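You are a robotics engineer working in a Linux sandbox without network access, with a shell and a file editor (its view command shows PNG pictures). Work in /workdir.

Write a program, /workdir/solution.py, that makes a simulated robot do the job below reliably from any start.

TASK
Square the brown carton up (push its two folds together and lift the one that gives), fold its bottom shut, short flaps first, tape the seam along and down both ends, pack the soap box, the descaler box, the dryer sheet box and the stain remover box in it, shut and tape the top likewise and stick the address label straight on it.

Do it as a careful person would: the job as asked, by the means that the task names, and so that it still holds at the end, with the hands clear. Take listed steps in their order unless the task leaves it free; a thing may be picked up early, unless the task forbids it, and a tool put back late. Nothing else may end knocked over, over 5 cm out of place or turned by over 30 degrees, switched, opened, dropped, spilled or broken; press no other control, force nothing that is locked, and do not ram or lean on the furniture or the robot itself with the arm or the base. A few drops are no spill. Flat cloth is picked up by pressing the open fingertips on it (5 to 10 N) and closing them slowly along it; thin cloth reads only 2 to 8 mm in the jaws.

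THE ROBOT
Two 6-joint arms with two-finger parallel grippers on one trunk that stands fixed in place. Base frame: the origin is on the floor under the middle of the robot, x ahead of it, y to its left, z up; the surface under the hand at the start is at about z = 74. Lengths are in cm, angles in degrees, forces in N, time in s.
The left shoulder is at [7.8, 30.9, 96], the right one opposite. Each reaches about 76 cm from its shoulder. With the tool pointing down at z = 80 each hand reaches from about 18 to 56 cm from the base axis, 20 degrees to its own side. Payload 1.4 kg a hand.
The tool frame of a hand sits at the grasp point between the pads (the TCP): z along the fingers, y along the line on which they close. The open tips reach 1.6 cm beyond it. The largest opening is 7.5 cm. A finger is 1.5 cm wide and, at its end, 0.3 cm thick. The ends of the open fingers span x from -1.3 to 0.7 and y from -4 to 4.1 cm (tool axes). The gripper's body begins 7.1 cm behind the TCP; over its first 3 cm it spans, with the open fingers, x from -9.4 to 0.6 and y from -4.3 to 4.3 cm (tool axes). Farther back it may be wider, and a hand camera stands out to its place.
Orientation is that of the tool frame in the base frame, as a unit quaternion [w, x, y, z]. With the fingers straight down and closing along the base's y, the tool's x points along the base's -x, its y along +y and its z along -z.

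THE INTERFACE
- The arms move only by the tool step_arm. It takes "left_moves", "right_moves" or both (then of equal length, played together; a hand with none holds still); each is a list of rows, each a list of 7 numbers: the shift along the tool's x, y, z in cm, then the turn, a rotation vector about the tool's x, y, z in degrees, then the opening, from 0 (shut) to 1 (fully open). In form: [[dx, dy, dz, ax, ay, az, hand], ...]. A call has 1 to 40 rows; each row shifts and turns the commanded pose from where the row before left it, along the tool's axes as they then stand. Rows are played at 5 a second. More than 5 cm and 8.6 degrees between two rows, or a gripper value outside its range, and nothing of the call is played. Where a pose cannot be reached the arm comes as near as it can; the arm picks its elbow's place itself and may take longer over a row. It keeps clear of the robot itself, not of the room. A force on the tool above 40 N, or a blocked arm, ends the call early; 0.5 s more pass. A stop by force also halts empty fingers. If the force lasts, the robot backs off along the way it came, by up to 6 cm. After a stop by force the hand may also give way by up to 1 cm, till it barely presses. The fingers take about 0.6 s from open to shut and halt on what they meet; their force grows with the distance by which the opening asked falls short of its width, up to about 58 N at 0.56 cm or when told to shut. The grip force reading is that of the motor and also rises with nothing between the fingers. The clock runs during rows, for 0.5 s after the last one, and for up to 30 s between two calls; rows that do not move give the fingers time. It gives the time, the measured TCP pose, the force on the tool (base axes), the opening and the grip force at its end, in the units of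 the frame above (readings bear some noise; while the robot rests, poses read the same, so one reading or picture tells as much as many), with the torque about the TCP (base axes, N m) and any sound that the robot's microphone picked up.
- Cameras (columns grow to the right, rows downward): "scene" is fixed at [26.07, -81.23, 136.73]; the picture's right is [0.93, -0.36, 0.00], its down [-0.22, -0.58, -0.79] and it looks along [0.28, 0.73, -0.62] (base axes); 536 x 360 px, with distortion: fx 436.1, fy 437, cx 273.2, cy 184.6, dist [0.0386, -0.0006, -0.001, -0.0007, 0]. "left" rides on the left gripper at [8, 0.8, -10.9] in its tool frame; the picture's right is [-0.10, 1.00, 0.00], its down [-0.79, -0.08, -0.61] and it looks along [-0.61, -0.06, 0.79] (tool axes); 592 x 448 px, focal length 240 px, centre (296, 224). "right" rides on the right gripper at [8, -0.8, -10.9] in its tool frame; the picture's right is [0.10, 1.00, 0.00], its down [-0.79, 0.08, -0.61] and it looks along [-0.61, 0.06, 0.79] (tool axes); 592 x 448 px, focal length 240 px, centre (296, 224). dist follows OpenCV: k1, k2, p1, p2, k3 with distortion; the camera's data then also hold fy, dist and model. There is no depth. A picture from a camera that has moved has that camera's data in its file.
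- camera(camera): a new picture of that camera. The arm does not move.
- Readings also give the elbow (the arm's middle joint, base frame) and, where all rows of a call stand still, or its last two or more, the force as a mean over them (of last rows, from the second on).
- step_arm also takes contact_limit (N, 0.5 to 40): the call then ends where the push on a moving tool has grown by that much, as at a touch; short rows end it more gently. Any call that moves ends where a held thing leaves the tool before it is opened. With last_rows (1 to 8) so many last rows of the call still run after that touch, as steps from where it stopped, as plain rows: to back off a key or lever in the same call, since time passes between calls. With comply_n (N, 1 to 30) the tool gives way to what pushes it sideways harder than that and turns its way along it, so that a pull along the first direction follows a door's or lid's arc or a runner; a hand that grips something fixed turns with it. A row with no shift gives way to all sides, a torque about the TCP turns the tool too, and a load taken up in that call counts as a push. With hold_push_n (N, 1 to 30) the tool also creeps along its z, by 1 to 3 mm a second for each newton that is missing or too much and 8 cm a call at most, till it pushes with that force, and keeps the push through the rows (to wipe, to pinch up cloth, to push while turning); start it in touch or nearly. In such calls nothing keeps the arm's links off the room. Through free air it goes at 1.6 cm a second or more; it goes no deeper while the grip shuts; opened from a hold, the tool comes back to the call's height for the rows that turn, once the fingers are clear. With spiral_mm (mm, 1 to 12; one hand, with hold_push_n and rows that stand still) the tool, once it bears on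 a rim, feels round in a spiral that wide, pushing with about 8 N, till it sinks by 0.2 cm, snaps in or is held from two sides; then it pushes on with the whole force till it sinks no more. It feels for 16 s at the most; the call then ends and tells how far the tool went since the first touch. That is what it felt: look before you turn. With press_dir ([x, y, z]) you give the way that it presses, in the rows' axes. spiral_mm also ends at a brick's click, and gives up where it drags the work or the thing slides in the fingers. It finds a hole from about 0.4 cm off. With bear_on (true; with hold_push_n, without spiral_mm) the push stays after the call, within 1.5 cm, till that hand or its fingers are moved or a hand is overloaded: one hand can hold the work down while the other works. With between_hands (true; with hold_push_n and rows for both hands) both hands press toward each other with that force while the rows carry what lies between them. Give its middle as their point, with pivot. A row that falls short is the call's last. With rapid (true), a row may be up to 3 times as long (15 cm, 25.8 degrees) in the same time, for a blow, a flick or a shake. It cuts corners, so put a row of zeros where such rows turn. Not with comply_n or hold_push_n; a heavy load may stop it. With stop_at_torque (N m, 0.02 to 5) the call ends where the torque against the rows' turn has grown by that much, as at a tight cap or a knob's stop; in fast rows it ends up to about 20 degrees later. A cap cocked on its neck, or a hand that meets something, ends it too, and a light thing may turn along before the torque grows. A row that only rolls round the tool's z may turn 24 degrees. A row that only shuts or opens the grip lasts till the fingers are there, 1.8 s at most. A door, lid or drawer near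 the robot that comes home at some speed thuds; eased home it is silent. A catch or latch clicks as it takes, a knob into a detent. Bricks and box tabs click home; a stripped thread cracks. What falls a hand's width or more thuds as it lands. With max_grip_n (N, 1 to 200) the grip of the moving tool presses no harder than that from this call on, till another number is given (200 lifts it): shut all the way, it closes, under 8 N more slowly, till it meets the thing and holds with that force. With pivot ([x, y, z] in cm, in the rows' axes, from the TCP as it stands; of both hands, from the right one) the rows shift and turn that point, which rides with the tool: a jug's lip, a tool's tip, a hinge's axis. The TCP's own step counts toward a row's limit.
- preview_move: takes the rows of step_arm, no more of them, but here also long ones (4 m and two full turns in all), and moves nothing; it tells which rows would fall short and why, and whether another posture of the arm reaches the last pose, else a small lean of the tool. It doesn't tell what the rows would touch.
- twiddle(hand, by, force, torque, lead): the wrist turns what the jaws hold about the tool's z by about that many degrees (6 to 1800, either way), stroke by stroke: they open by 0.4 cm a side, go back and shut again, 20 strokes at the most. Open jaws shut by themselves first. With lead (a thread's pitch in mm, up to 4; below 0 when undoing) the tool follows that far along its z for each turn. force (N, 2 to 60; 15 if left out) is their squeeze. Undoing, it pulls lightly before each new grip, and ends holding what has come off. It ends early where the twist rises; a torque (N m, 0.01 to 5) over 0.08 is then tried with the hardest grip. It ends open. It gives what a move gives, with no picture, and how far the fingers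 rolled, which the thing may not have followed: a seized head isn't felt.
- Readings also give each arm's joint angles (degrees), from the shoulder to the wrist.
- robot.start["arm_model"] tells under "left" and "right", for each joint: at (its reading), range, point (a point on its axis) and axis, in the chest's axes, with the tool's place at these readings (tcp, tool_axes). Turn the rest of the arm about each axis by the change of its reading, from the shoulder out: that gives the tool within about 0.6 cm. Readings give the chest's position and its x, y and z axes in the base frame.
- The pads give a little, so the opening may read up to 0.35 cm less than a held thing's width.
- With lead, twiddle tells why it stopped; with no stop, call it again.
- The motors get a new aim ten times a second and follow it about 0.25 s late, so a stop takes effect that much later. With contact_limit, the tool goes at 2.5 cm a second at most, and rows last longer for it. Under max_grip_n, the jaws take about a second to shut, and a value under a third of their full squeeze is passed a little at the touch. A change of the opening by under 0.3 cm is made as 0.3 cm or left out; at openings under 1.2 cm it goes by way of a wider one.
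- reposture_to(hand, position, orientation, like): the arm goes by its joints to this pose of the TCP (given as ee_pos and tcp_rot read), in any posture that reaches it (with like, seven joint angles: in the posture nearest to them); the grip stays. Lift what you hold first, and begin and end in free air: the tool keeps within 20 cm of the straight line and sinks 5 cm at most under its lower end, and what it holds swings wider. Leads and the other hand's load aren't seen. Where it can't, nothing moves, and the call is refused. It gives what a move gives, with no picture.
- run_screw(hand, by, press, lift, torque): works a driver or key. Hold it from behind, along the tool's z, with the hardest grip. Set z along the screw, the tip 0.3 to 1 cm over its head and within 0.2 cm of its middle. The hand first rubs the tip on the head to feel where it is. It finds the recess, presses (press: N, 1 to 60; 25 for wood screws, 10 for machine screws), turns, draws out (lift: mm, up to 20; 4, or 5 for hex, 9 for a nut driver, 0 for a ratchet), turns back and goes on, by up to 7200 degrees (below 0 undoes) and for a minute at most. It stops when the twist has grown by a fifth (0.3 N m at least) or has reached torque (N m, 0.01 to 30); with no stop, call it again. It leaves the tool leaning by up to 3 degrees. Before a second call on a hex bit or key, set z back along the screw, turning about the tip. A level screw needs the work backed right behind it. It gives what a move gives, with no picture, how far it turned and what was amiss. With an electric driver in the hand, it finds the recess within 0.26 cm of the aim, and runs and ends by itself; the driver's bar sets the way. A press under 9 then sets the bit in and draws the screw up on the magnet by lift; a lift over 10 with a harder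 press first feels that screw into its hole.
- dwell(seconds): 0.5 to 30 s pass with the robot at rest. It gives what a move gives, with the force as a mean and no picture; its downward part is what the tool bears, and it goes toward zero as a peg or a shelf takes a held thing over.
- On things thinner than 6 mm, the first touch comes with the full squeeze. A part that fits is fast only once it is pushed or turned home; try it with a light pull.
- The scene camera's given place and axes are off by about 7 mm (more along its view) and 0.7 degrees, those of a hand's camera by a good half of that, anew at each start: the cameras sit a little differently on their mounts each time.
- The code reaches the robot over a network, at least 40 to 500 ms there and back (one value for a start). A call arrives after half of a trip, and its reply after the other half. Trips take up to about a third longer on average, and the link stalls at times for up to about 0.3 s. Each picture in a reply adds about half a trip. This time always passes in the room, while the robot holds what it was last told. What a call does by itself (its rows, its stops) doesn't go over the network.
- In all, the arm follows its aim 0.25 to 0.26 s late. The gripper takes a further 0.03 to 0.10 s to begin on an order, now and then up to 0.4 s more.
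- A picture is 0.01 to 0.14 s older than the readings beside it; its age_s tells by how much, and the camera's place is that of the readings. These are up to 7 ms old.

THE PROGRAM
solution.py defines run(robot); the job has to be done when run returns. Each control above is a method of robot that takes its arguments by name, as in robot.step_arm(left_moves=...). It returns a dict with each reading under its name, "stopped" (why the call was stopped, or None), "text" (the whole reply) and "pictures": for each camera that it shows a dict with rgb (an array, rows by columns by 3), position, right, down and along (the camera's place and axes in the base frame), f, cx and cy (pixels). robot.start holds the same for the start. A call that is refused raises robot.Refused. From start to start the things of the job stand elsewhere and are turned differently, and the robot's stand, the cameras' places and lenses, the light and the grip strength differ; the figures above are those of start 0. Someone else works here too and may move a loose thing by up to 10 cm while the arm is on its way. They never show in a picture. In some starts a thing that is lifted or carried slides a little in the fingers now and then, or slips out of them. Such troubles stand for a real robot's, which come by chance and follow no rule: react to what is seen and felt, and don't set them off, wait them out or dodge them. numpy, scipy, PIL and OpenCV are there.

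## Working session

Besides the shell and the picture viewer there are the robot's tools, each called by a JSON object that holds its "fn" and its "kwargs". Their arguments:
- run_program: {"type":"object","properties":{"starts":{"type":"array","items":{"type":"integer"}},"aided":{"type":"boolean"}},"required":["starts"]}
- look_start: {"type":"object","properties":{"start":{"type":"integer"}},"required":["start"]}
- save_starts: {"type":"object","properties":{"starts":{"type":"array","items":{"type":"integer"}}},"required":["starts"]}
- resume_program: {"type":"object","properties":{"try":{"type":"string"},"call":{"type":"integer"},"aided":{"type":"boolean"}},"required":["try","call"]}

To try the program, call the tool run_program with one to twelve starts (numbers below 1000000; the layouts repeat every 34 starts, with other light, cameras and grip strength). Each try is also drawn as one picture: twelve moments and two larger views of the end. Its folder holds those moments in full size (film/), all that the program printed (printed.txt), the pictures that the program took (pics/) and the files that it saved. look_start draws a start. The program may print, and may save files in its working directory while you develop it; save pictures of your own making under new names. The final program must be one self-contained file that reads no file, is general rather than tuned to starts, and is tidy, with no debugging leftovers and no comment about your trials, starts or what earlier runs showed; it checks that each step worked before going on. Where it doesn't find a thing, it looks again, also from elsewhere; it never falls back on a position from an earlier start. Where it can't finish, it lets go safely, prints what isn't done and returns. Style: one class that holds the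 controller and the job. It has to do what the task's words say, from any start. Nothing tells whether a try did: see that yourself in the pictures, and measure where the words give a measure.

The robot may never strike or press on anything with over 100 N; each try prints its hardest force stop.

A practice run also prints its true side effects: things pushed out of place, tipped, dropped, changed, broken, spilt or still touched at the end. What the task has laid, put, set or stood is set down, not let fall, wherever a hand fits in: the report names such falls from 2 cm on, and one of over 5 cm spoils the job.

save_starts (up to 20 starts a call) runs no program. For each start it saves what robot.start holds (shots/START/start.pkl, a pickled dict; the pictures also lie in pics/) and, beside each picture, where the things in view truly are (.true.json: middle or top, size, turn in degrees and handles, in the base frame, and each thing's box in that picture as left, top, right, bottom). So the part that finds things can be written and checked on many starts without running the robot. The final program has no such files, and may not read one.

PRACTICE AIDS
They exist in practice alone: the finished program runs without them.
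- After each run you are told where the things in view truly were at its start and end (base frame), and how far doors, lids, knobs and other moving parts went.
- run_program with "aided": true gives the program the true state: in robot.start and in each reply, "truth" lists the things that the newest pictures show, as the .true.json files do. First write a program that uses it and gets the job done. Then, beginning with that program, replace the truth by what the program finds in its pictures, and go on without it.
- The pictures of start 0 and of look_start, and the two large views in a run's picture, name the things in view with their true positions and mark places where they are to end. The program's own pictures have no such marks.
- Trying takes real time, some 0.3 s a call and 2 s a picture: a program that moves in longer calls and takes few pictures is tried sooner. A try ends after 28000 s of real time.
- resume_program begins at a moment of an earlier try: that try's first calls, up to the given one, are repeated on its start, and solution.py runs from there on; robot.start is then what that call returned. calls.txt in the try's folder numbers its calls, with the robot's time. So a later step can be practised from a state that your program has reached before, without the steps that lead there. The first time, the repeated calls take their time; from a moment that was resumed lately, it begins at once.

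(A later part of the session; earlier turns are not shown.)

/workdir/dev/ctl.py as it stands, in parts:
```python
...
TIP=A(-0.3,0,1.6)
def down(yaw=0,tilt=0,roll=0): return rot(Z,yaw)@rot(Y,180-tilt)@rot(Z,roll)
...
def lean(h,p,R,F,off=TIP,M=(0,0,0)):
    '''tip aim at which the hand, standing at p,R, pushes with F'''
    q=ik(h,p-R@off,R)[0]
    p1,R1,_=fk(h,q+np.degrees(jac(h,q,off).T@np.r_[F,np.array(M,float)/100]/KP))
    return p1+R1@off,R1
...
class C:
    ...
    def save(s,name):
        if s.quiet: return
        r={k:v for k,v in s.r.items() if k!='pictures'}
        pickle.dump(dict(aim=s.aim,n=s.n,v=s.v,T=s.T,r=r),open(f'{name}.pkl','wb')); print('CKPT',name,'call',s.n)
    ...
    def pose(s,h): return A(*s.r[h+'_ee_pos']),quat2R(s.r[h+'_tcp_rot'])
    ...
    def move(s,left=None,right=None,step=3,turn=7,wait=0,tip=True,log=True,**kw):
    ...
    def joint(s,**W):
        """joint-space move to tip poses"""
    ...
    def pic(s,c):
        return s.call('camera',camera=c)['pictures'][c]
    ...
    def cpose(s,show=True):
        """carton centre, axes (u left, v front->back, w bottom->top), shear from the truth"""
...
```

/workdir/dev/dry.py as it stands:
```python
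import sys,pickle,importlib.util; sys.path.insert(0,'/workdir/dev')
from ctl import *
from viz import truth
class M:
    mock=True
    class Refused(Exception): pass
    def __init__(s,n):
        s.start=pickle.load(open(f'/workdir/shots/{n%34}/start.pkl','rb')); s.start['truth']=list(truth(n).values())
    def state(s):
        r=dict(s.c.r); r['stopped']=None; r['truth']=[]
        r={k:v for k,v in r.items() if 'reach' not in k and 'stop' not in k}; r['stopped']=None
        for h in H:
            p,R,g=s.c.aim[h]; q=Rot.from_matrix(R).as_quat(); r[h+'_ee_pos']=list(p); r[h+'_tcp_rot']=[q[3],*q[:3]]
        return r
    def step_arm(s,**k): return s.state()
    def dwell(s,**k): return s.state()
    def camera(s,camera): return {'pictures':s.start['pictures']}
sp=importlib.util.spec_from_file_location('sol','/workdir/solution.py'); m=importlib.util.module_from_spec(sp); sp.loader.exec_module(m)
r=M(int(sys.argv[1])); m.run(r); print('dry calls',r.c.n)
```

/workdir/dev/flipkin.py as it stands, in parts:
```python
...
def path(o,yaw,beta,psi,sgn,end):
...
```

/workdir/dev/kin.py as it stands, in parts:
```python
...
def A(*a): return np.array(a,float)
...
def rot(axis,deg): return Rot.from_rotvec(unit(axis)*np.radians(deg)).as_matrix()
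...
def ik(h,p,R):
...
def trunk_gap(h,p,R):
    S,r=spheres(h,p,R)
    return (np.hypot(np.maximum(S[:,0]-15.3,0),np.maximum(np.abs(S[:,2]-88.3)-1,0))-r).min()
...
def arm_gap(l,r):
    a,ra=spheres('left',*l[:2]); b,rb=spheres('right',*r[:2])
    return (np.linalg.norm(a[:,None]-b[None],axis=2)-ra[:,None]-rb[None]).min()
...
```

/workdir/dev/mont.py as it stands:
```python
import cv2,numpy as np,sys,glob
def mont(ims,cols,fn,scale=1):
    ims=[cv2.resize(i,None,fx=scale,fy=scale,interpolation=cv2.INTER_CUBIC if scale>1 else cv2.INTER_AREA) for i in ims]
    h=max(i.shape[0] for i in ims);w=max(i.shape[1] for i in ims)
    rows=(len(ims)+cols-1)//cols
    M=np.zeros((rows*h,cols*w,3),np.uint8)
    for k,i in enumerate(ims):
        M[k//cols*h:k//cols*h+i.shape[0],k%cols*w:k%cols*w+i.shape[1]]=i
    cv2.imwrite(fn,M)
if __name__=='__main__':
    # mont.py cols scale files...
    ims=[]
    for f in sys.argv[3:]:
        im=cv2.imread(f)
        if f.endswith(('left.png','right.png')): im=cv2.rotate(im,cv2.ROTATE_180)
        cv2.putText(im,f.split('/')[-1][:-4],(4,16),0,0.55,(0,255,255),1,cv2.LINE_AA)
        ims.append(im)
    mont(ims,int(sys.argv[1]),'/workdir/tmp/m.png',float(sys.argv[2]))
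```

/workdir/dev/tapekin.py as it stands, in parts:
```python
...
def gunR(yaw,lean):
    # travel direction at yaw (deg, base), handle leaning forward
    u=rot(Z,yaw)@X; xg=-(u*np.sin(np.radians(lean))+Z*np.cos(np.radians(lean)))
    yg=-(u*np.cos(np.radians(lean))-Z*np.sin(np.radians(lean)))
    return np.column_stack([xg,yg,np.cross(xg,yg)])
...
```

View /workdir/runs/034_start3/film.png

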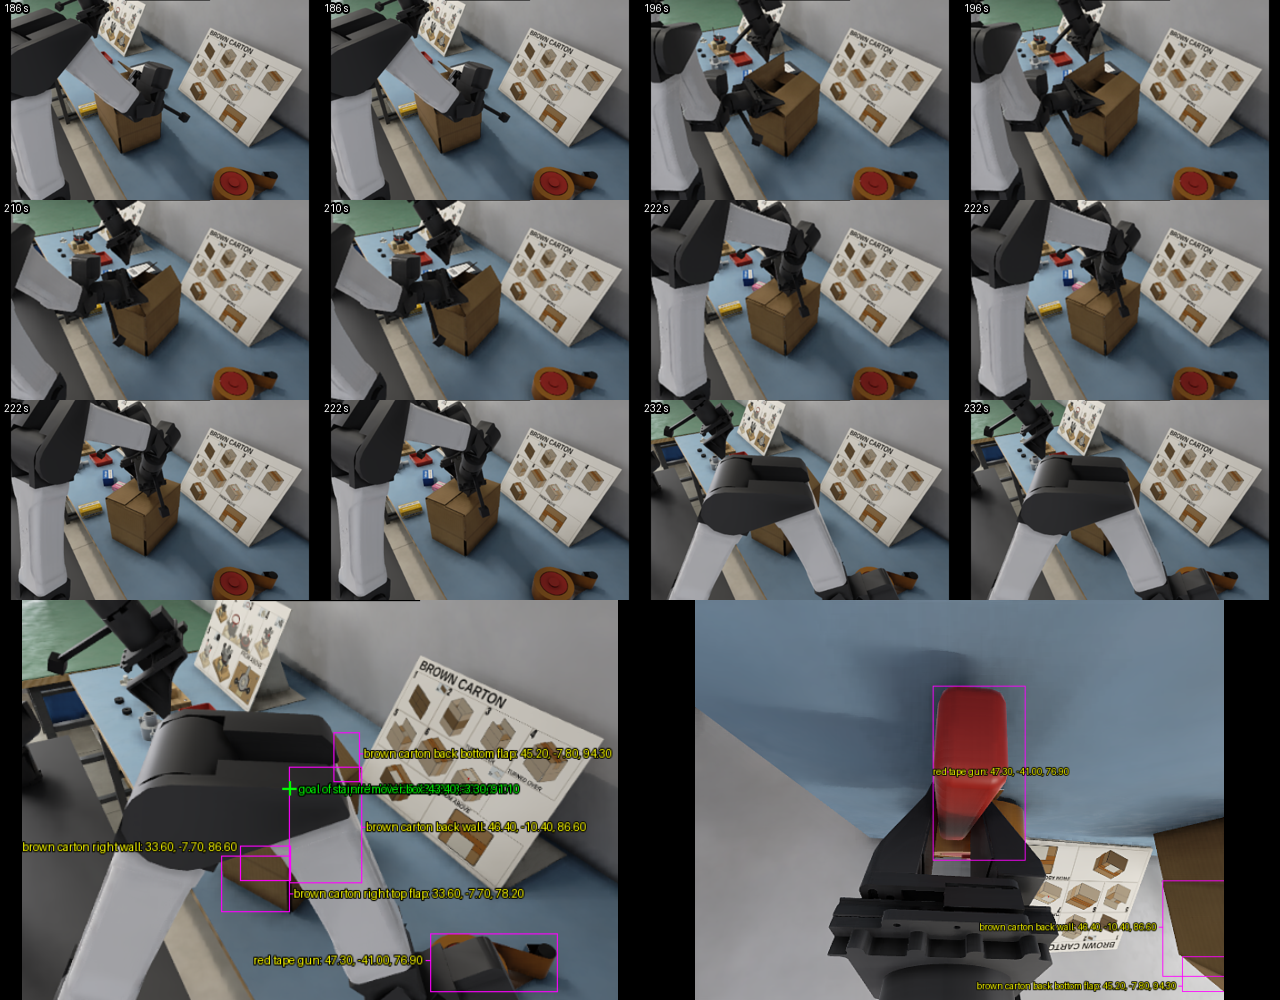

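```bash
cd /workdir; cat dev/tapekin.py; cat dev/viz.py; ls tmp | head -80; ls pics
```

```text
import sys; sys.path.insert(0,'/workdir/dev')
from ctl import *
from viz import truth
import itertools
def grasp(t,rev):
    # tool axes in gun frame; t: tool z tilted toward the head
    R=down(0,t)
    return R@rot(Z,180) if rev else R
def gunR(yaw,lean):
    # travel direction at yaw (deg, base), handle leaning forward
    u=rot(Z,yaw)@X; xg=-(u*np.sin(np.radians(lean))+Z*np.cos(np.radians(lean)))
    yg=-(u*np.cos(np.radians(lean))-Z*np.sin(np.radians(lean)))
    return np.column_stack([xg,yg,np.cross(xg,yg)])
if __name__=='__main__':
  G=[truth(s).get('red tape gun') for s in range(34)]; G=[g for g in G if g]
  print(len(G),np.array([g['handles'][0][:2]+[g['yaw']] for g in G]).T.round(0))
  for rev in (0,1):
    for t in (-20,0,20,35,50,65):
        Rg=grasp(t,rev); ms=[]
        for g in G:
            F=rot(Z,g['yaw']); p=A(*g['handles'][0])+F@A(3,0,-0.5)
            ms.append(ik('right',p,F@Rg)[1])
        res=[]
        for yaw in range(0,360,15):
          for x in (34,40,46):
            for y in (-24,-16,-8,0):
                m=99
                for top in (84.5,91.9):
                    for a,dz,lean in ((-12,-4,42),(-11,1.3,42),(11,1.3,42),(12,-6,42),(12,-6,20)):
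                        Q=gunR(yaw,lean); r=A(x,y,top+dz)+rot(Z,yaw)@X*a
                        p=r-Q@A(20.5,-3.3,0.5); R=Q@Rg
                        m=min(m,ik('right',p,R)[1])
                        if m<0: break
                    if m<0: break
                if m>0: res.append((round(m),yaw,x,y))
        res.sort(reverse=True)
        print('rev',rev,'t',t,'pick',np.percentile(ms,[0,20,50]).round(0),len(res),res[:7])
import sys; sys.path.insert(0,'/workdir/dev')
from kin import *
import cv2,json,pickle
from mont import mont
def loadpic(f):
    p=json.load(open(f[:-4]+'.json')); p={k:(np.array(v) if isinstance(v,list) else v) for k,v in p.items()}
    p['rgb']=cv2.imread(f)[:,:,::-1].copy(); return p
def proj(p,P):
    P=np.atleast_2d(P)-p['position']
    x,y,z=P@p['right'],P@p['down'],P@p['along']
    z=np.maximum(z,0.5)
    x=x/z;y=y/z
    if 'dist' in p:
        k1,k2,p1,p2,k3=p['dist']; r2=x*x+y*y; f=1+k1*r2+k2*r2*r2
        x,y=x*f+2*p1*x*y+p2*(r2+2*x*x),y*f+p1*(r2+2*y*y)+2*p2*x*y
    return np.stack([p['f']*x+p['cx'],p.get('fy',p['f'])*y+p['cy']],1)
def backz(p,uv,z):
    uv=np.atleast_2d(uv).astype(float)
    d=(uv[:,0:1]-p['cx'])/p['f']*p['right']+(uv[:,1:2]-p['cy'])/p.get('fy',p['f'])*p['down']+p['along']
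    return p['position']+d*((z-p['position'][2])/d[:,2:3])
def truth(s):
    T={}
    for c in ['scene','right','left']:
        for t in json.load(open(f'/workdir/shots/{s%34}/pics/000_{c}.true.json'))['things']: T[t['name']]=t
    return T
def boxedges(c,size,R):
    S=[np.array(c)+R@(np.array(size)/2*A(i,j,k)) for i in(-1,1) for j in (-1,1) for k in (-1,1)]
    return [(S[a],S[b]) for a in range(8) for b in range(a) if bin(a^b).count('1')==1]
def draw(p,im,edges,col=(0,255,0),s=1):
    for a,b in edges:
        P=np.linspace(a,b,8)
        if ((P-p['position'])@p['along']).min()<1: continue
        uv=(proj(p,P)+0.5)*s-0.5
        cv2.polylines(im,[(uv*16).astype(np.int32)],False,col,1,cv2.LINE_AA,4)
def truthedges(T):
    E=[]
    for n,t in T.items():
        if n.endswith(('box','label')): E+=boxedges(t['centre'],t['size'],rot(Z,t['yaw']))
    t=T['brown carton inside'];R=rot(Z,t['yaw']);c=A(*t['top'][:2],74.6)+R@A(7.5,4.45,0)
    E+=boxedges(c,(36,24.8,1.1),R)
    return E
if __name__=='__main__':
    ims=[]
    for s in [0,1,2,3,4,5,6,7,9]:
        p=loadpic(f'/workdir/shots/{s}/pics/000_right.png'); im=p['rgb'][:,:,::-1].copy()
        draw(p,im,truthedges(truth(s))); ims.append(im[60:330])
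    mont(ims,3,'/workdir/tmp/m.png',0.9)
err
m.png
scene0.png
scene1.png
scene2.png
```

```bash
cd /workdir; cat > tmp/k1.py <<'E'
import sys; sys.path.insert(0,'/workdir/dev')
from ctl import *
from tapekin import gunR
Rg=down(0,35); ROL=Rg.T@(A(23.5,-3.3,0)-A(3.2,-0.2,-1.9))+TIP
print('roller in tool',ROL)
for cx,cy,yaw in ((43.3,-3.3,24),(43,-3,35),(40,-6,30),(40,-6,45)):
  G=rot(Z,yaw); o=A(cx,cy,91.9)
  print('carton',cx,cy,yaw)
  for u,dz,ln in ((14,-4,42),(12.1,-4,42),(11,1.3,42),(5,1.3,42),(0,1.3,42),(-11,1.3,42),(-12.1,-6,42),(-12.1,-6,20)):
    R=gunR(yaw+180,ln)@Rg; p=o+G@A(u,0,dz)-R@ROL
    q,m=ik('right',p,R); s=f'u{u} dz{dz} ln{ln} tcp{G.T@(p-o)} m{m:.0f} trunk {trunk_gap("right",p,R):.0f}'
    for ul,tl in ((-6,50),(-6,65),(-3,65)):
        RL=G@down(0,tl); pl=o+G@A(ul,0,0)-RL@TIP
        s+=f' | L{ul},{tl} m{ik("left",pl,RL)[1]:.0f} gap{arm_gap((pl,RL),(p,R)):.0f} tr{trunk_gap("left",pl,RL):.0f}'
    print(s)
E
python tmp/k1.py
```

```text
roller in tool [-18.   -3.1  11.7]
carton 43.3 -3.3 24
u14 dz-4 ln42 tcp[ 1.9  0.8 14. ] m28 trunk 32 | L-6,50 m19 gap5 tr7 | L-6,65 m20 gap8 tr6 | L-3,65 m23 gap5 tr9
u12.1 dz-4 ln42 tcp[ 0.   0.8 14. ] m28 trunk 30 | L-6,50 m19 gap3 tr7 | L-6,65 m20 gap6 tr6 | L-3,65 m23 gap4 tr9
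u11 dz1.3 ln42 tcp[-1.1  0.8 19.3] m28 trunk 32 | L-6,50 m19 gap5 tr7 | L-6,65 m20 gap8 tr6 | L-3,65 m23 gap7 tr9
u5 dz1.3 ln42 tcp[-7.1  0.8 19.3] m27 trunk 29 | L-6,50 m19 gap2 tr7 | L-6,65 m20 gap5 tr6 | L-3,65 m23 gap4 tr9
u0 dz1.3 ln42 tcp[-12.1   0.8  19.3] m26 trunk 26 | L-6,50 m19 gap1 tr7 | L-6,65 m20 gap2 tr6 | L-3,65 m23 gap1 tr9
u-11 dz1.3 ln42 tcp[-23.1   0.8  19.3] m19 trunk 20 | L-6,50 m19 gap1 tr7 | L-6,65 m20 gap-3 tr6 | L-3,65 m23 gap-0 tr9
u-12.1 dz-6 ln42 tcp[-24.2   0.8  12. ] m24 trunk 13 | L-6,50 m19 gap2 tr7 | L-6,65 m20 gap-2 tr6 | L-3,65 m23 gap1 tr9
u-12.1 dz-6 ln20 tcp[-16.5   0.8  15.2] m18 trunk 20 | L-6,50 m19 gap-3 tr7 | L-6,65 m20 gap-0 tr6 | L-3,65 m23 gap-1 tr9
carton 43 -3 35
u14 dz-4 ln42 tcp[ 1.9  0.8 14. ] m23 trunk 32 | L-6,50 m-8 gap4 tr9 | L-6,65 m-28 gap8 tr8 | L-3,65 m-10 gap5 tr10
u12.1 dz-4 ln42 tcp[ 0.   0.8 14. ] m24 trunk 31 | L-6,50 m-8 gap3 tr9 | L-6,65 m-28 gap6 tr8 | L-3,65 m-10 gap4 tr10
u11 dz1.3 ln42 tcp[-1.1  0.8 19.3] m11 trunk 33 | L-6,50 m-8 gap4 tr9 | L-6,65 m-28 gap8 tr8 | L-3,65 m-10 gap7 tr10
u5 dz1.3 ln42 tcp[-7.1  0.8 19.3] m11 trunk 29 | L-6,50 m-8 gap1 tr9 | L-6,65 m-28 gap5 tr8 | L-3,65 m-10 gap3 tr10
u0 dz1.3 ln42 tcp[-12.1   0.8  19.3] m7 trunk 27 | L-6,50 m-8 gap-0 tr9 | L-6,65 m-28 gap1 tr8 | L-3,65 m-10 gap-0 tr10
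u-11 dz1.3 ln42 tcp[-23.1   0.8  19.3] m-13 trunk 22 | L-6,50 m-8 gap0 tr9 | L-6,65 m-28 gap-4 tr8 | L-3,65 m-10 gap-1 tr10
u-12.1 dz-6 ln42 tcp[-24.2   0.8  12. ] m2 trunk 15 | L-6,50 m-8 gap2 tr9 | L-6,65 m-28 gap-2 tr8 | L-3,65 m-10 gap1 tr10
u-12.1 dz-6 ln20 tcp[-16.5   0.8  15.2] m-5 trunk 21 | L-6,50 m-8 gap-3 tr9 | L-6,65 m-28 gap-1 tr8 | L-3,65 m-10 gap-3 tr10
carton 40 -6 30
u14 dz-4 ln42 tcp[ 1.9  0.8 14. ] m25 trunk 29 | L-6,50 m-7 gap4 tr5 | L-6,65 m-27 gap8 tr4 | L-3,65 m-9 gap5 tr6
u12.1 dz-4 ln42 tcp[ 0.   0.8 14. ] m24 trunk 28 | L-6,50 m-7 gap3 tr5 | L-6,65 m-27 gap6 tr4 | L-3,65 m-9 gap4 tr6
u11 dz1.3 ln42 tcp[-1.1  0.8 19.3] m23 trunk 31 | L-6,50 m-7 gap4 tr5 | L-6,65 m-27 gap8 tr4 | L-3,65 m-9 gap7 tr6
u5 dz1.3 ln42 tcp[-7.1  0.8 19.3] m19 trunk 27 | L-6,50 m-7 gap1 tr5 | L-6,65 m-27 gap5 tr4 | L-3,65 m-9 gap3 tr6
u0 dz1.3 ln42 tcp[-12.1   0.8  19.3] m12 trunk 24 | L-6,50 m-7 gap-0 tr5 | L-6,65 m-27 gap1 tr4 | L-3,65 m-9 gap-0 tr6
u-11 dz1.3 ln42 tcp[-23.1   0.8  19.3] m-16 trunk 19 | L-6,50 m-7 gap0 tr5 | L-6,65 m-27 gap-4 tr4 | L-3,65 m-9 gap-1 tr6
u-12.1 dz-6 ln42 tcp[-24.2   0.8  12. ] m-2 trunk 12 | L-6,50 m-7 gap2 tr5 | L-6,65 m-27 gap-2 tr4 | L-3,65 m-9 gap1 tr6
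u-12.1 dz-6 ln20 tcp[-16.5   0.8  15.2] m-2 trunk 19 | L-6,50 m-7 gap-3 tr5 | L-6,65 m-27 gap-1 tr4 | L-3,65 m-9 gap-3 tr6
carton 40 -6 45
u14 dz-4 ln42 tcp[ 1.9  0.8 14. ] m-7 trunk 29 | L-6,50 m-54 gap5 tr8 | L-6,65 m-77 gap8 tr7 | L-3,65 m-67 gap5 tr9
u12.1 dz-4 ln42 tcp[ 0.   0.8 14. ] m-6 trunk 28 | L-6,50 m-54 gap3 tr8 | L-6,65 m-77 gap6 tr7 | L-3,65 m-67 gap4 tr9
u11 dz1.3 ln42 tcp[-1.1  0.8 19.3] m-20 trunk 31 | L-6,50 m-54 gap6 tr8 | L-6,65 m-77 gap8 tr7 | L-3,65 m-67 gap7 tr9
u5 dz1.3 ln42 tcp[-7.1  0.8 19.3] m-20 trunk 28 | L-6,50 m-54 gap3 tr8 | L-6,65 m-77 gap6 tr7 | L-3,65 m-67 gap5 tr9
u0 dz1.3 ln42 tcp[-12.1   0.8  19.3] m-24 trunk 25 | L-6,50 m-54 gap0 tr8 | L-6,65 m-77 gap4 tr7 | L-3,65 m-67 gap1 tr9
u-11 dz1.3 ln42 tcp[-23.1   0.8  19.3] m-34 trunk 22 | L-6,50 m-54 gap1 tr8 | L-6,65 m-77 gap-1 tr7 | L-3,65 m-67 gap1 tr9
u-12.1 dz-6 ln42 tcp[-24.2   0.8  12. ] m-19 trunk 15 | L-6,50 m-54 gap2 tr8 | L-6,65 m-77 gap-2 tr7 | L-3,65 m-67 gap1 tr9
u-12.1 dz-6 ln20 tcp[-16.5   0.8  15.2] m-22 trunk 20 | L-6,50 m-54 gap-3 tr8 | L-6,65 m-77 gap-1 tr7 | L-3,65 m-67 gap-3 tr9
```

```bash
cd /workdir; cat > solution.py <<'E'
import sys; sys.path.insert(0,'/workdir/dev')
from ctl import *
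from tapekin import gunR
Rg=down(0,35); ROL=Rg.T@(A(23.5,-3.3,0)-A(3.2,-0.2,-1.9))+TIP; COM=Rg.T@(A(12,1,0)-A(3.2,-0.2,-1.9))+TIP
def run(robot):
    c=C(robot,'/workdir/runs/034_start3/b.pkl')
    o=A(43.3,-3.3,91.9); G=rot(Z,24); W=4.5
    P=lambda x,y,z:o+G@A(x,y,z)
    def gun(p,R,F=A(0,0,0),w=1):
        Fw=Z*W*w; a,Ra=lean('right',p,R,F+Fw,off=ROL,M=np.cross(R@(COM-ROL),Fw)); return a,Ra
    def rol(): p,R=c.pose('right'); return p+R@ROL
    def say():
        if c.quiet: return
        p,R=c.pose('right'); Q=G.T@R@Rg.T
        print('   roller',G.T@(rol()-o),'lean %.0f'%np.degrees(np.arctan2(Q[0,0],-Q[2,0])),'axis',Q[:,2]*57); c.gun(); c.cpose()
        for n,t in c.T.items():
            if 'tape' in n and 'gun' not in n: print(n,t)
    p,R=c.aim['right'][:2]; r0=p+R@ROL
    c.move(right=[gun(r0+Z*2,R),gun(r0+Z*12,R)],tip=ROL,step=1.5); say()
    RL=G@down(0,60)
    c.joint(left=(P(-9,0,9),RL,1))
    c.move(left=[(P(-7,0,5),RL,1),lean('left',P(-7,0,2.5),RL,-Z*5)+(0.8,),lean('left',P(-7,0,0.8),RL,-Z*10)+(0.5,),lean('left',P(-7,0,0.3),RL,-Z*14)+(0.4,)],step=1,wait=2); c.cpose()
    Q=lambda ln:gunR(204,ln)@Rg
    a=gun(P(19,-8,8),Q(50)); a=(a[0]-a[1]@ROL+a[1]@TIP,a[1])
    c.joint(right=a); say()
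    c.move(right=[gun(P(17,0,4),Q(42)),gun(P(16,0,-4),Q(42))],tip=ROL,step=1.5,wait=2); say(); c.pic('scene'); c.pic('left')
    c.save('a')
    n=-G@X
    c.move(right=[gun(P(12.1,0,-4),Q(42)),gun(P(12.1,0,-4),Q(42),n*5)],tip=ROL,step=0.7,wait=2); say(); c.pic('scene')
    c.move(right=[gun(P(12.1,0,-2),Q(42),n*5)],tip=ROL,step=0.7,wait=1); say()
    c.move(right=[gun(P(12.1,0,0),Q(42),n*5)],tip=ROL,step=0.7,wait=1); say(); c.pic('scene')
    c.move(right=[gun(P(11.7,0,0.9),Q(42),n*4-Z*3),gun(P(10.8,0,1.3),Q(42),n*2-Z*5)],tip=ROL,step=0.7,wait=1); say()
    c.move(right=[gun(P(8,0,1.3),Q(42),n*2-Z*6)],tip=ROL,step=0.7,wait=1); say()
    c.move(right=[gun(P(5,0,1.3),Q(42),n*2-Z*6)],tip=ROL,step=0.7,wait=1); say(); c.pic('scene'); c.pic('left'); c.save('b')
E
python dev/dry.py 3
```

```text
  !! 116 left margin -11.9 [-68.8  50.6  34.3  99.9 -59.9 -95.5]
  !! 117 left margin -7.5 [-68.3  48.6  39.7  95.5 -59.9 -94.5]
  !! 118 right margin -10.2 [  6.5  51.2  14.8  83.3 -70.3  60.7]
dry calls 131
```

```bash
cd /workdir; sed -i 's/RL=G@down(0,60)/RL=G@down(0,50)/; s/P(-9,0,9),RL/P(-7,0,8),RL/; s/a=gun(P(19,-8,8),Q(50))/a=gun(P(16,-12,2),Q(45))/; s/gun(P(17,0,4),Q(42)),gun(P(16,0,-4)/gun(P(16,0,0),Q(42)),gun(P(15,0,-4)/' solution.py; python dev/dry.py 3
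```

```text
  !! 116 left margin -3.9 [-63.2  47.2  37.6  91.9 -49.9 -85.7]
  !! 117 left margin -0.4 [-63.2  45.7  42.6  88.4 -49.9 -85.7]
  !! 118 right margin -10.3 [  1.5  56.3  14.7  96.3 -70.6  47.7]
dry calls 131
```

{"fn": "resume_program", "kwargs": {"try": "034_start3", "call": 114, "aided": true}}

```text
start 3: the program ran to its end; ended at 264 s after 17 calls; force stops 0; side effects: parcel back bottom is still touched; parcel front bottom is still touched; parcel gun is still touched; picture: runs/035_start3/film.png
truly, at the start (base frame, cm): brown carton middle [42.4, -1.5, 74.2], turned -90.0 degrees; soap box middle [29.6, 16.2, 75.6], turned 169.0 degrees; brown carton inside top [37.9, -1.5, 81.8], turned -90.0 degrees; descaler box middle [44.7, 35.2, 76.1], turned 68.0 degrees; dryer sheet box middle [46.5, 22.9, 75.8], turned 116.0 degrees; stain remover box middle [57.9, 13.4, 75.8], turned -13.0 degrees; address label middle [56.9, 25.5, 81.5], turned -90.0 degrees; brown carton back bottom flap middle [33.5, -16.5, 75.1], turned to 0.0 degrees (shut 90.0, open 0.0); brown carton front bottom flap middle [33.5, -1.5, 74.2], turned to 0.0 degrees (shut 90.0, open 0.0); brown carton left bottom flap middle [33.9, 1.5, 74.8], turned to 0.0 degrees (shut 90.0, open 0.0); brown carton right bottom flap middle [33.9, -19.5, 74.4], turned to -0.0 degrees (shut 90.0, open 0.0); brown carton back wall middle [42.4, -16.5, 75.1], turned to 178.0 degrees (shut 90.0, open 0.0); brown carton left wall middle [42.4, 1.5, 74.8], turned to 2.0 degrees (shut 90.0, open 0.0); brown carton right wall middle [42.4, -19.5, 74.4], turned to 2.0 degrees (shut 90.0, open 0.0); brown carton back top flap middle [51.3, -16.5, 75.1], turned to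 0.0 degrees (shut 90.0, open 0.0); brown carton front top flap middle [51.3, -1.5, 74.2], turned to 0.0 degrees (shut 90.0, open 0.0)
truly, at the end (base frame, cm): brown carton middle [36.9, 2.9, 88.0], turned -152.0 degrees; soap box middle [29.4, 17.0, 75.6], turned 176.0 degrees; brown carton inside top [40.0, -4.2, 92.4], turned -152.0 degrees; descaler box middle [44.7, 35.2, 76.1], turned 68.0 degrees; dryer sheet box middle [46.5, 22.9, 75.8], turned 116.0 degrees; address label middle [56.9, 25.5, 81.5], turned -90.0 degrees; brown carton right bottom flap middle [34.0, -7.4, 91.6], turned to 90.0 degrees (shut 90.0, open 0.0); brown carton back bottom flap middle [41.7, -7.6, 93.0], turned to 90.3 degrees (shut 90.0, open 0.0); brown carton front bottom flap middle [38.1, -0.8, 93.0], turned to 90.3 degrees (shut 90.0, open 0.0); brown carton right wall middle [31.3, -8.9, 86.4], turned to 89.7 degrees (shut 90.0, open 0.0); red tape gun middle [44.8, -2.9, 106.5], turned 27.0 degrees; brown carton back wall middle [44.2, -10.7, 88.0], turned to 90.3 degrees (shut 90.0, open 0.0); brown carton left bottom flap middle [45.9, -1.0, 93.6], turned to 90.0 degrees (shut 90.0, open 0.0); brown carton right top flap middle [32.4, -8.3, 78.0], turned to -0.0 degrees (shut 90.0, open 0.0); brown carton left wall middle [49.9, 1.1, 89.5], turned to 89.7 degrees (shut 90.0, open 0.0); brown carton back top flap middle [45.3, -10.0, 79.2], turned to 1.5 degrees (shut 90.0, open 0.0)
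truly, parts that move: brown carton back bottom flap turns from 90 (shut) to 0 (open) degrees: 0 at the start, 0 to 90.3 on the way, 90.3 at the end; brown carton front bottom flap turns from 90 (shut) to 0 (open) degrees: 0 at the start, 0 to 90.3 on the way, 90.3 at the end; brown carton left bottom flap turns from 90 (shut) to 0 (open) degrees: 0 at the start, 0 to 90 on the way, 90 at the end; brown carton right bottom flap turns from 90 (shut) to 0 (open) degrees: -0 at the start, -0 to 90 on the way, 90 at the end; brown carton back wall turns from 90 (shut) to 0 (open) degrees: 178 at the start, 90.3 to 178 on the way, 90.3 at the end; brown carton left wall turns from 90 (shut) to 0 (open) degrees: 2 at the start, 2 to 89.7 on the way, 89.7 at the end; brown carton right wall turns from 90 (shut) to 0 (open) degrees: 2 at the start, 2 to 89.7 on the way, 89.7 at the end; brown carton back top flap turns from 90 (shut) to 0 (open) degrees: 0 at the start, 0 to 6.4 on the way, 1.5 at the end
d F[ 2.  0. -4.] g2.18
   roller [15.1  0.2 -4.1] lean 42 axis [  0.1 -57.   -0.2]
   gun 0 {'centre': [51.6, 0.9, 100.8], 'yaw': 29.0, 'tilt': 93, 'handles': [[45.1, -2.5, 106.8]], 'foot_top_z': [84.9, 116.6]}
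   carton c[43.2 -3.3 86.6] yaw -66 u_z -0 w_el -90 shear -1 n9 bB:90 bt:1 fB:90 lB:90 rB:90 rt:-0
CKPT a call 121
#122 R tip[ 43.1  -1.  106.5] e[ 1.7  0.1 -0.6] 9d F[ 6.  3. -1.] g2.18
   roller [12.8  0.8 -2. ] lean 45 axis [  0.7 -57.   -1.1]
   gun 0 {'centre': [49.1, -0.1, 102.8], 'yaw': 30.0, 'tilt': 93, 'handles': [[42.4, -3.8, 108.4]], 'foot_top_z': [87.3, 118.4]}
   carton c[42.8 -3.1 86.6] yaw -64 u_z -0 w_el -90 shear -0 n9 bB:90 bt:1 fB:90 lB:90 rB:90 rt:-0
#124 R tip[ 42.7  -1.2 107.9] e[ 1.4 -0.  -1.3] 7d F[ 4.  2. -3.] g2.18
   roller [11.7  0.8 -1.2] lean 42 axis [  0.6 -57.   -1.4]
   gun 0 {'centre': [48.6, -0.3, 103.9], 'yaw': 31.0, 'tilt': 94, 'handles': [[42.1, -3.9, 109.7]], 'foot_top_z': [88.0, 119.7]}
   carton c[42.3 -2.9 86.6] yaw -61 u_z -0 w_el -90 shear -0 n9 bB:90 bt:1 fB:90 lB:90 rB:90 rt:-0
   {'heard': 'rip'}
#125 R tip[ 42.5  -1.2 109.5] e[ 1.3 -0.1 -1.7] 6d F[ 2.  3. -5.] g2.18
   roller [11.   0.9  0.2] lean 41 axis [  0.7 -57.   -1.5]
   gun 0 {'centre': [48.2, -0.4, 105.4], 'yaw': 31.0, 'tilt': 94, 'handles': [[41.9, -4.0, 111.4]], 'foot_top_z': [89.4, 121.3]}
   carton c[42.  -3.  86.9] yaw -61 u_z 1 w_el -90 shear -0 n9 bB:90 bt:1 fB:90 lB:90 rB:90 rt:-0
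#127 R tip[ 42.7  -1.6 108.7] e[ 1.4  0.3 -0.7] 7d F[ 7.  3. -2.] g2.18
   roller [11.  -0.6 -0.5] lean 41 axis [ -0.7 -57.    1. ]
   gun 0 {'centre': [48.5, -0.8, 104.7], 'yaw': 27.0, 'tilt': 92, 'handles': [[41.9, -4.1, 110.8]], 'foot_top_z': [88.9, 120.6]}
   carton c[42.  -3.1 86.9] yaw -61 u_z 1 w_el -90 shear -0 n9 bB:90 bt:1 fB:90 lB:90 rB:90 rt:-0
#128 R tip[ 40.9  -2.6 109. ] e[2.2 0.5 0.2] 12d F[ 7.  4. -2.] g2.18
   roller [ 9.8 -1.2  0.4] lean 44 axis [ -0.7 -56.9   2.5]
   gun 0 {'centre': [46.9, -1.7, 105.6], 'yaw': 26.0, 'tilt': 91, 'handles': [[39.9, -5.1, 111.1]], 'foot_top_z': [90.2, 121.0]}
   carton c[41.4 -3.4 87.4] yaw -62 u_z 4 w_el -90 shear -0 n9 bB:90 fB:90 lB:90 rB:90 rt:-0
#129 R tip[ 38.6  -4.  109.6] e[2.6 0.4 0.7] 15d F[7. 5. 0.] g2.23
   roller [ 8.  -1.7  1.6] lean 47 axis [ -0.7 -56.9   3.4]
   gun 0 {'centre': [44.8, -2.9, 106.5], 'yaw': 27.0, 'tilt': 91, 'handles': [[37.5, -6.6, 111.4]], 'foot_top_z': [91.6, 121.4]}
   carton c[40.6 -3.9 88. ] yaw -62 u_z 8 w_el -90 shear 0 n9 bB:90 fB:90 lB:90 rB:90 rt:-0
CKPT b call 131
```

```bash
cd /workdir; head -16 runs/035_start3/printed.txt; ls runs/035_start3/pics/*.png; python dev/mont.py 3 1 runs/035_start3/pics/*.png
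```

```text
#115 R tip[ 41.9 -43.8  87. ] e[-2.3  0.4 -2.3] 7d F[-0.  0. -4.] g2.18
   roller [  1.2 -44.3  -3. ] lean 90 axis [-0.1  0.2 57. ]
   gun 0 {'centre': [47.6, -41.0, 88.6], 'yaw': 9.0, 'tilt': 1, 'handles': [[38.6, -44.1, 88.6]], 'foot_top_z': [85.5, 91.6]}
   carton c[43.3 -3.3 86.6] yaw -66 u_z -0 w_el -90 shear -1 n9 bB:48 fB:47 ft:0 lB:87 rB:87 rt:-0
  !! 116 left margin -3.9 [-63.2  47.2  37.6  91.9 -49.9 -85.7]
   {'left hand out of reach, approached as far as the arm can': 'row 8 (row 8: joint 4 at its end (1 is at the shoulder); short by 1.0 cm and 2.0 degrees)'}
  STOP None
#116 L tip[ 37.1  -5.1 100.4] e[0. 0. 0.] 0d F[ 2. -5.  3.] g7.50
#117 L tip[36.6 -6.2 92. ] e[ 2.7 -0.7  5.7] 12d F[-0. -1. 14.] g2.93
   carton c[43.2 -3.3 86.6] yaw -66 u_z -0 w_el -90 shear -1 n9 bB:90 bt:1 fB:90 lB:90 rB:90 rt:-0
  !! 118 right margin -10.3 [  1.5  56.3  14.7  96.3 -70.6  47.7]
#118 R tip[ 50.6 -10.9 110.3] e[ 0.2 -0.2 -2.9] 7d F[-2.  1. -5.] g2.18
   roller [ 15.8 -11.9   1.9] lean 45 axis [ -0.3 -57.    0.3]
   gun 0 {'centre': [56.5, -10.1, 106.6], 'yaw': 28.0, 'tilt': 92, 'handles': [[49.6, -13.7, 112.2]], 'foot_top_z': [91.1, 122.1]}
   carton c[43.2 -3.3 86.6] yaw -66 u_z -0 w_el -90 shear -1 n9 bB:90 bt:1 fB:90 lB:90 rB:90 rt:-0
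#119 R tip[ 46.    0.1 104.9] e[ 0.3 -0.1 -3.3] 8d F[ 2.  0. -4.] g2.18
runs/035_start3/pics/159_scene.png
runs/035_start3/pics/160_left.png
runs/035_start3/pics/162_scene.png
runs/035_start3/pics/165_scene.png
runs/035_start3/pics/169_scene.png
runs/035_start3/pics/170_left.png
```

View /workdir/tmp/m.png

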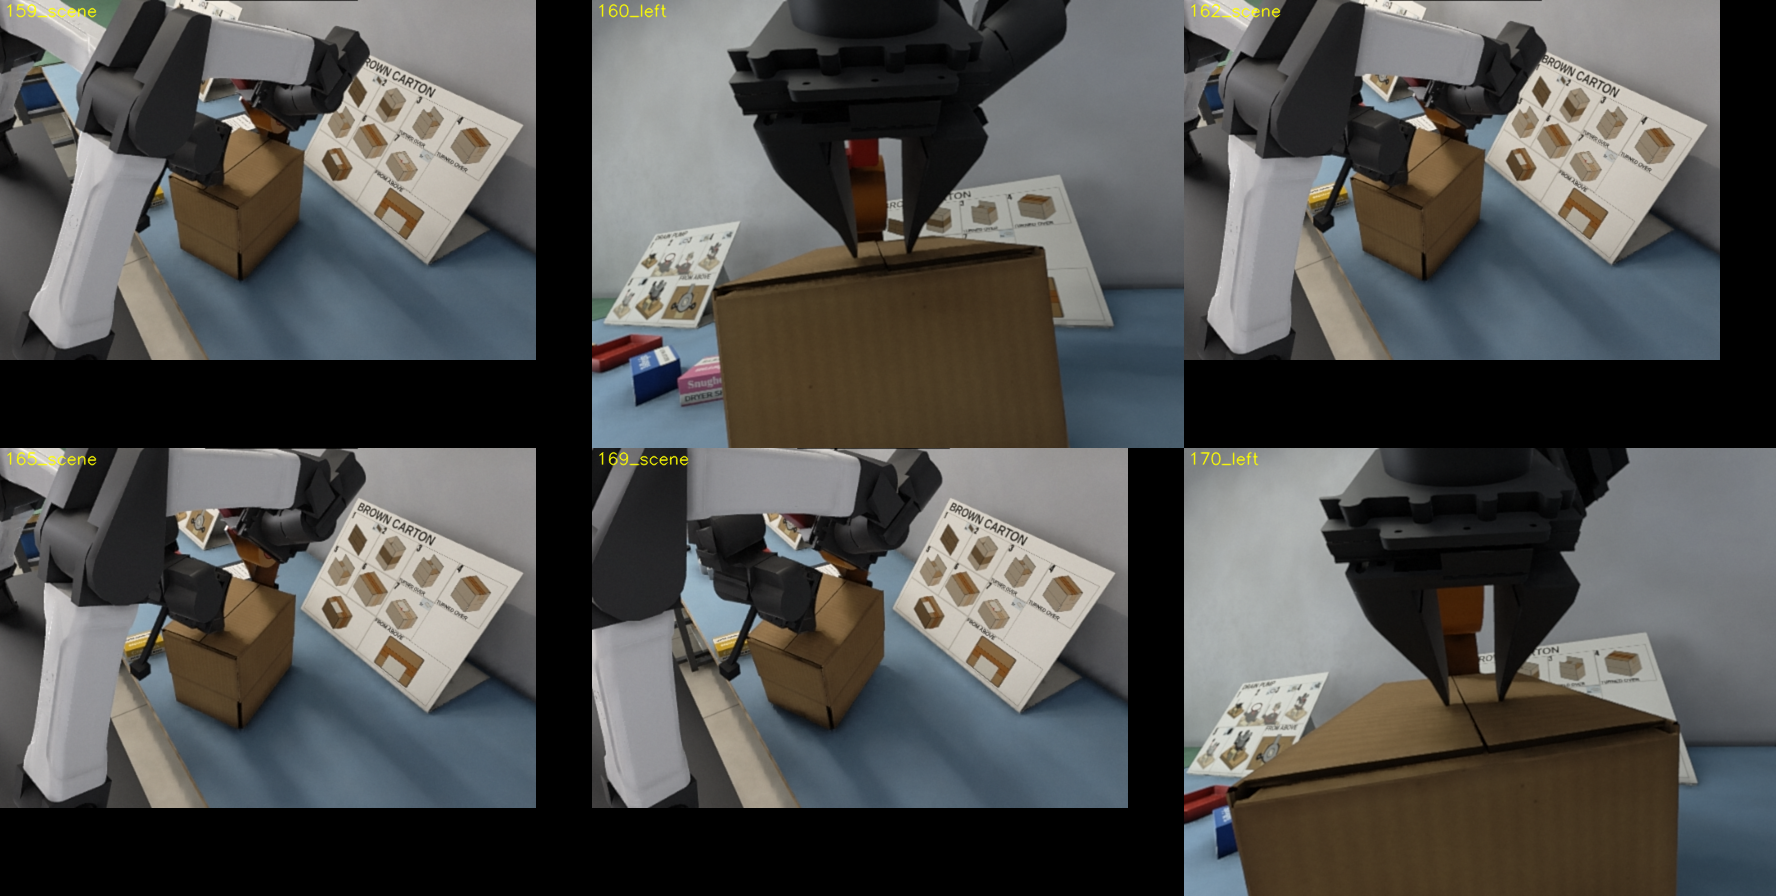

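```bash
cd /workdir; python - <<'E'
s=open('solution.py').read()
s=s[:s.index("    p,R=c.aim['right']")].replace('034_start3/b.pkl','035_start3/a.pkl')
s=s.replace("c.gun(); c.cpose()","c.cpose()")
s+='''    RL=G@down(0,50); Q=lambda ln:gunR(204,ln)@Rg; n=-G@X
    c.move(left=lean('left',P(-7,0,0.3),RL,-Z*18))
    def go(*W,wait=1): c.move(right=[gun(P(u,0,z),Q(ln),n*f-Z*d) for u,z,ln,f,d in W],tip=ROL,step=0.7,wait=wait,log=False); say()
    go((12.1,-4.5,42,0,0),(12.1,-4.5,42,3,0),wait=2)
    go((12.1,-2,42,3,0)); go((12.1,0,42,3,0)); go((12.1,2.2,42,0,0)); go((9.5,2.2,42,0,0)); go((9.5,1.3,42,0,4)); c.pic('left')
    go((6,1.3,42,1,6)); go((2,1.3,42,1,6)); c.pic('scene'); c.pic('left'); c.save('b')
    c.move(left=[(P(-7,0,1),RL),(P(-9,2,4),RL),(P(-9,16,6),RL)],step=1.5); say(); c.pic('scene')
    c.joint(left=(P(-2,22,8),G@down(-80,55),1)); c.pic('left'); c.save('c')
    go((-3,1.3,42,1,6)); go((-8,1.3,42,1,6)); c.pic('scene'); c.pic('left'); c.save('d')
'''
open('solution.py','w').write(s)
E
python dev/dry.py 3
```

```text
  !! 134 arms -0.7
dry calls 141
```

{"fn": "resume_program", "kwargs": {"try": "035_start3", "call": 121, "aided": true}}

```text
start 3: the program ran to its end; ended at 273 s after 20 calls; force stops 0; side effects: parcel back bottom is still touched; parcel front bottom is still touched; parcel gun is still touched; picture: runs/036_start3/film.png
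truly, at the start (base frame, cm): brown carton middle [42.4, -1.5, 74.2], turned -90.0 degrees; soap box middle [29.6, 16.2, 75.6], turned 169.0 degrees; brown carton inside top [37.9, -1.5, 81.8], turned -90.0 degrees; descaler box middle [44.7, 35.2, 76.1], turned 68.0 degrees; dryer sheet box middle [46.5, 22.9, 75.8], turned 116.0 degrees; stain remover box middle [57.9, 13.4, 75.8], turned -13.0 degrees; address label middle [56.9, 25.5, 81.5], turned -90.0 degrees; brown carton back bottom flap middle [33.5, -16.5, 75.1], turned to 0.0 degrees (shut 90.0, open 0.0); brown carton front bottom flap middle [33.5, -1.5, 74.2], turned to 0.0 degrees (shut 90.0, open 0.0); brown carton left bottom flap middle [33.9, 1.5, 74.8], turned to 0.0 degrees (shut 90.0, open 0.0); brown carton right bottom flap middle [33.9, -19.5, 74.4], turned to -0.0 degrees (shut 90.0, open 0.0); brown carton back wall middle [42.4, -16.5, 75.1], turned to 178.0 degrees (shut 90.0, open 0.0); brown carton left wall middle [42.4, 1.5, 74.8], turned to 2.0 degrees (shut 90.0, open 0.0); brown carton right wall middle [42.4, -19.5, 74.4], turned to 2.0 degrees (shut 90.0, open 0.0); brown carton back top flap middle [51.3, -16.5, 75.1], turned to 0.0 degrees (shut 90.0, open 0.0); brown carton front top flap middle [51.3, -1.5, 74.2], turned to 0.0 degrees (shut 90.0, open 0.0)
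truly, at the end (base frame, cm): brown carton middle [40.2, 3.8, 86.6], turned -156.0 degrees; soap box middle [29.4, 17.0, 75.6], turned 176.0 degrees; brown carton inside top [43.3, -3.2, 91.1], turned -156.0 degrees; descaler box middle [44.7, 35.2, 76.1], turned 68.0 degrees; dryer sheet box middle [46.5, 22.9, 75.8], turned 116.0 degrees; brown carton right bottom flap middle [37.0, -6.0, 91.3], turned to 90.0 degrees (shut 90.0, open 0.0); brown carton right wall middle [33.5, -7.6, 86.6], turned to 89.6 degrees (shut 90.0, open 0.0); brown carton back bottom flap middle [44.8, -6.8, 91.7], turned to 90.3 degrees (shut 90.0, open 0.0); brown carton front bottom flap middle [41.7, 0.3, 91.7], turned to 90.3 degrees (shut 90.0, open 0.0); red tape gun middle [40.5, -3.9, 106.9], turned 30.0 degrees; brown carton back wall middle [46.3, -10.3, 86.6], turned to 90.4 degrees (shut 90.0, open 0.0); brown carton right top flap middle [33.5, -7.5, 78.2], turned to -0.0 degrees (shut 90.0, open 0.0); brown carton back top flap middle [46.3, -10.2, 77.8], turned to 0.5 degrees (shut 90.0, open 0.0); label feeder middle [59.5, 25.5, 77.7], turned -90.0 degrees; carton leaflet middle [78.8, -9.0, 87.3], turned -90.0 degrees
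truly, parts that move: brown carton back bottom flap turns from 90 (shut) to 0 (open) degrees: 0 at the start, 0 to 90.3 on the way, 90.3 at the end; brown carton front bottom flap turns from 90 (shut) to 0 (open) degrees: 0 at the start, 0 to 90.3 on the way, 90.3 at the end; brown carton left bottom flap turns from 90 (shut) to 0 (open) degrees: 0 at the start, 0 to 0 on the way, 0 at the end; brown carton right bottom flap turns from 90 (shut) to 0 (open) degrees: -0 at the start, -0 to 90 on the way, 90 at the end; brown carton back wall turns from 90 (shut) to 0 (open) degrees: 178 at the start, 90.4 to 178 on the way, 90.4 at the end; brown carton left wall turns from 90 (shut) to 0 (open) degrees: 2 at the start, 2 to 2 on the way, 2 at the end; brown carton right wall turns from 90 (shut) to 0 (open) degrees: 2 at the start, 2 to 89.6 on the way, 89.6 at the end; brown carton back top flap turns from 90 (shut) to 0 (open) degrees: 0 at the start, 0 to 1.1 on the way, 0.5 at the end
42 axis [ -0.1 -57.   -0.2]
   carton c[43.2 -3.3 86.6] yaw -66 u_z -0 w_el -90 shear -0 n8 bB:90 bt:1 fB:90 rB:90 rt:-0
   roller [9.7 0.1 2.2] lean 42 axis [  0.1 -57.    0. ]
   carton c[43.2 -3.3 86.6] yaw -66 u_z -0 w_el -90 shear -0 n8 bB:90 bt:1 fB:90 rB:90 rt:-0
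   roller [9.6 0.1 1.9] lean 43 axis [ -0.  -57.    0.2]
   carton c[43.2 -3.3 86.6] yaw -66 u_z -0 w_el -90 shear -0 n8 bB:90 bt:1 fB:90 rB:90 rt:-0
   roller [6.3 0.3 1.8] lean 43 axis [  0.2 -57.    0.2]
   carton c[43.2 -3.3 86.6] yaw -66 u_z -0 w_el -90 shear -0 n8 bB:90 bt:1 fB:90 rB:90 rt:-0
   {'right hand out of reach, approached as far as the arm can': 'row 6 (row 6: the arm would meet the other arm; short by 0.5 cm and 0.0 degrees)', 'the left forearm leant on something, up to 5 N': '', 'heard': 'rip'}
  STOP None
   roller [3.1 0.  1.7] lean 43 axis [  0.1 -57.   -0. ]
   carton c[43.2 -3.3 86.6] yaw -66 u_z -0 w_el -90 shear -0 n8 bB:90 bt:1 fB:90 rB:90 rt:-0
CKPT b call 133
  !! 134 arms 0.3
   {'left hand out of reach, approached as far as the arm can': 'row 1 (row 1: the arm would meet the other arm; short by 1.3 cm and 2.0 degrees)', 'the left forearm leant on something, up to 5 N': ''}
  STOP None
#134 L tip[36.4 -6.6 91.9] e[0. 0. 0.] 0d F[-0.  1. 14.] g2.93
   roller [3.2 0.  1.7] lean 43 axis [  0. -57.  -0.]
   carton c[43.2 -3.3 86.6] yaw -66 u_z -0 w_el -90 shear -0 n8 bB:90 bt:1 fB:90 rB:90 rt:-0
  !! 136 arms -0.1
   {'left hand out of reach, approached as far as the arm can': 'row 1 (row 1: the arm would meet the other arm; short by 1.8 cm and 5.0 degrees)', 'the left forearm leant on something, up to 5 N': ''}
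  STOP None
#136 L tip[36.4 -6.8 91.9] e[0. 0. 0.] 0d F[-0.  1. 15.] g7.50
CKPT c call 137
  !! 138 arms -0.9
   {'right hand out of reach, approached as far as the arm can': 'row 1 (row 1: the arm would meet the other arm; short by 0.5 cm and 1.0 degrees)', 'the left forearm leant on something, up to 5 N': ''}
  STOP None
   roller [3.2 0.  1.7] lean 43 axis [  0. -57.  -0.]
   carton c[43.3 -3.3 86.6] yaw -66 u_z -0 w_el -90 shear -0 n8 bB:90 bt:0 fB:90 rB:90 rt:-0
  !! 139 arms -1.8
   {'right hand out of reach, approached as far as the arm can': 'row 1 (row 1: the arm would meet the other arm; short by 0.6 cm and 0.0 degrees)', 'the left forearm leant on something, up to 5 N': ''}
  STOP None
   roller [3.2 0.  1.7] lean 43 axis [  0. -57.  -0.]
   carton c[43.3 -3.3 86.6] yaw -66 u_z -0 w_el -90 shear -0 n8 bB:90 bt:0 fB:90 rB:90 rt:-0
CKPT d call 141
```

```bash
cd /workdir; head -12 runs/036_start3/printed.txt; ls runs/036_start3/pics/*.png; python dev/mont.py 3 1 $(ls runs/036_start3/pics/*.png | head -3)
```

```text
#122 L tip[36.7 -6.2 91.9] e[ 3.6 -1.   7.1] 15d F[ 0.  1. 17.] g2.93
   roller [13.8  0.1 -2.4] lean 46 axis [  0.3 -57.    0.2]
   carton c[43.2 -3.3 86.6] yaw -66 u_z -0 w_el -90 shear -0 n8 bB:90 bt:1 fB:90 rB:90 rt:-0
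   roller [12.9  0.1 -1.2] lean 44 axis [  0.2 -57.   -0.1]
   carton c[43.2 -3.3 86.6] yaw -66 u_z -0 w_el -90 shear -0 n8 bB:90 bt:1 fB:90 rB:90 rt:-0
   roller [12.3  0.1  0.1] lean 43 axis [  0.1 -57.   -0.1]
   carton c[43.2 -3.3 86.7] yaw -66 u_z 0 w_el -90 shear -0 n8 bB:90 bt:1 fB:90 rB:90 rt:-0
   roller [12.2  0.1  2.4] lean 42 axis [ -0.1 -57.   -0.2]
   carton c[43.2 -3.3 86.6] yaw -66 u_z -0 w_el -90 shear -0 n8 bB:90 bt:1 fB:90 rB:90 rt:-0
   roller [9.7 0.1 2.2] lean 42 axis [  0.1 -57.    0. ]
   carton c[43.2 -3.3 86.6] yaw -66 u_z -0 w_el -90 shear -0 n8 bB:90 bt:1 fB:90 rB:90 rt:-0
   roller [9.6 0.1 1.9] lean 43 axis [ -0.  -57.    0.2]
runs/036_start3/pics/161_left.png
runs/036_start3/pics/170_left.png
runs/036_start3/pics/173_scene.png
runs/036_start3/pics/174_left.png
runs/036_start3/pics/176_scene.png
runs/036_start3/pics/178_left.png
runs/036_start3/pics/181_scene.png
runs/036_start3/pics/182_left.png
```

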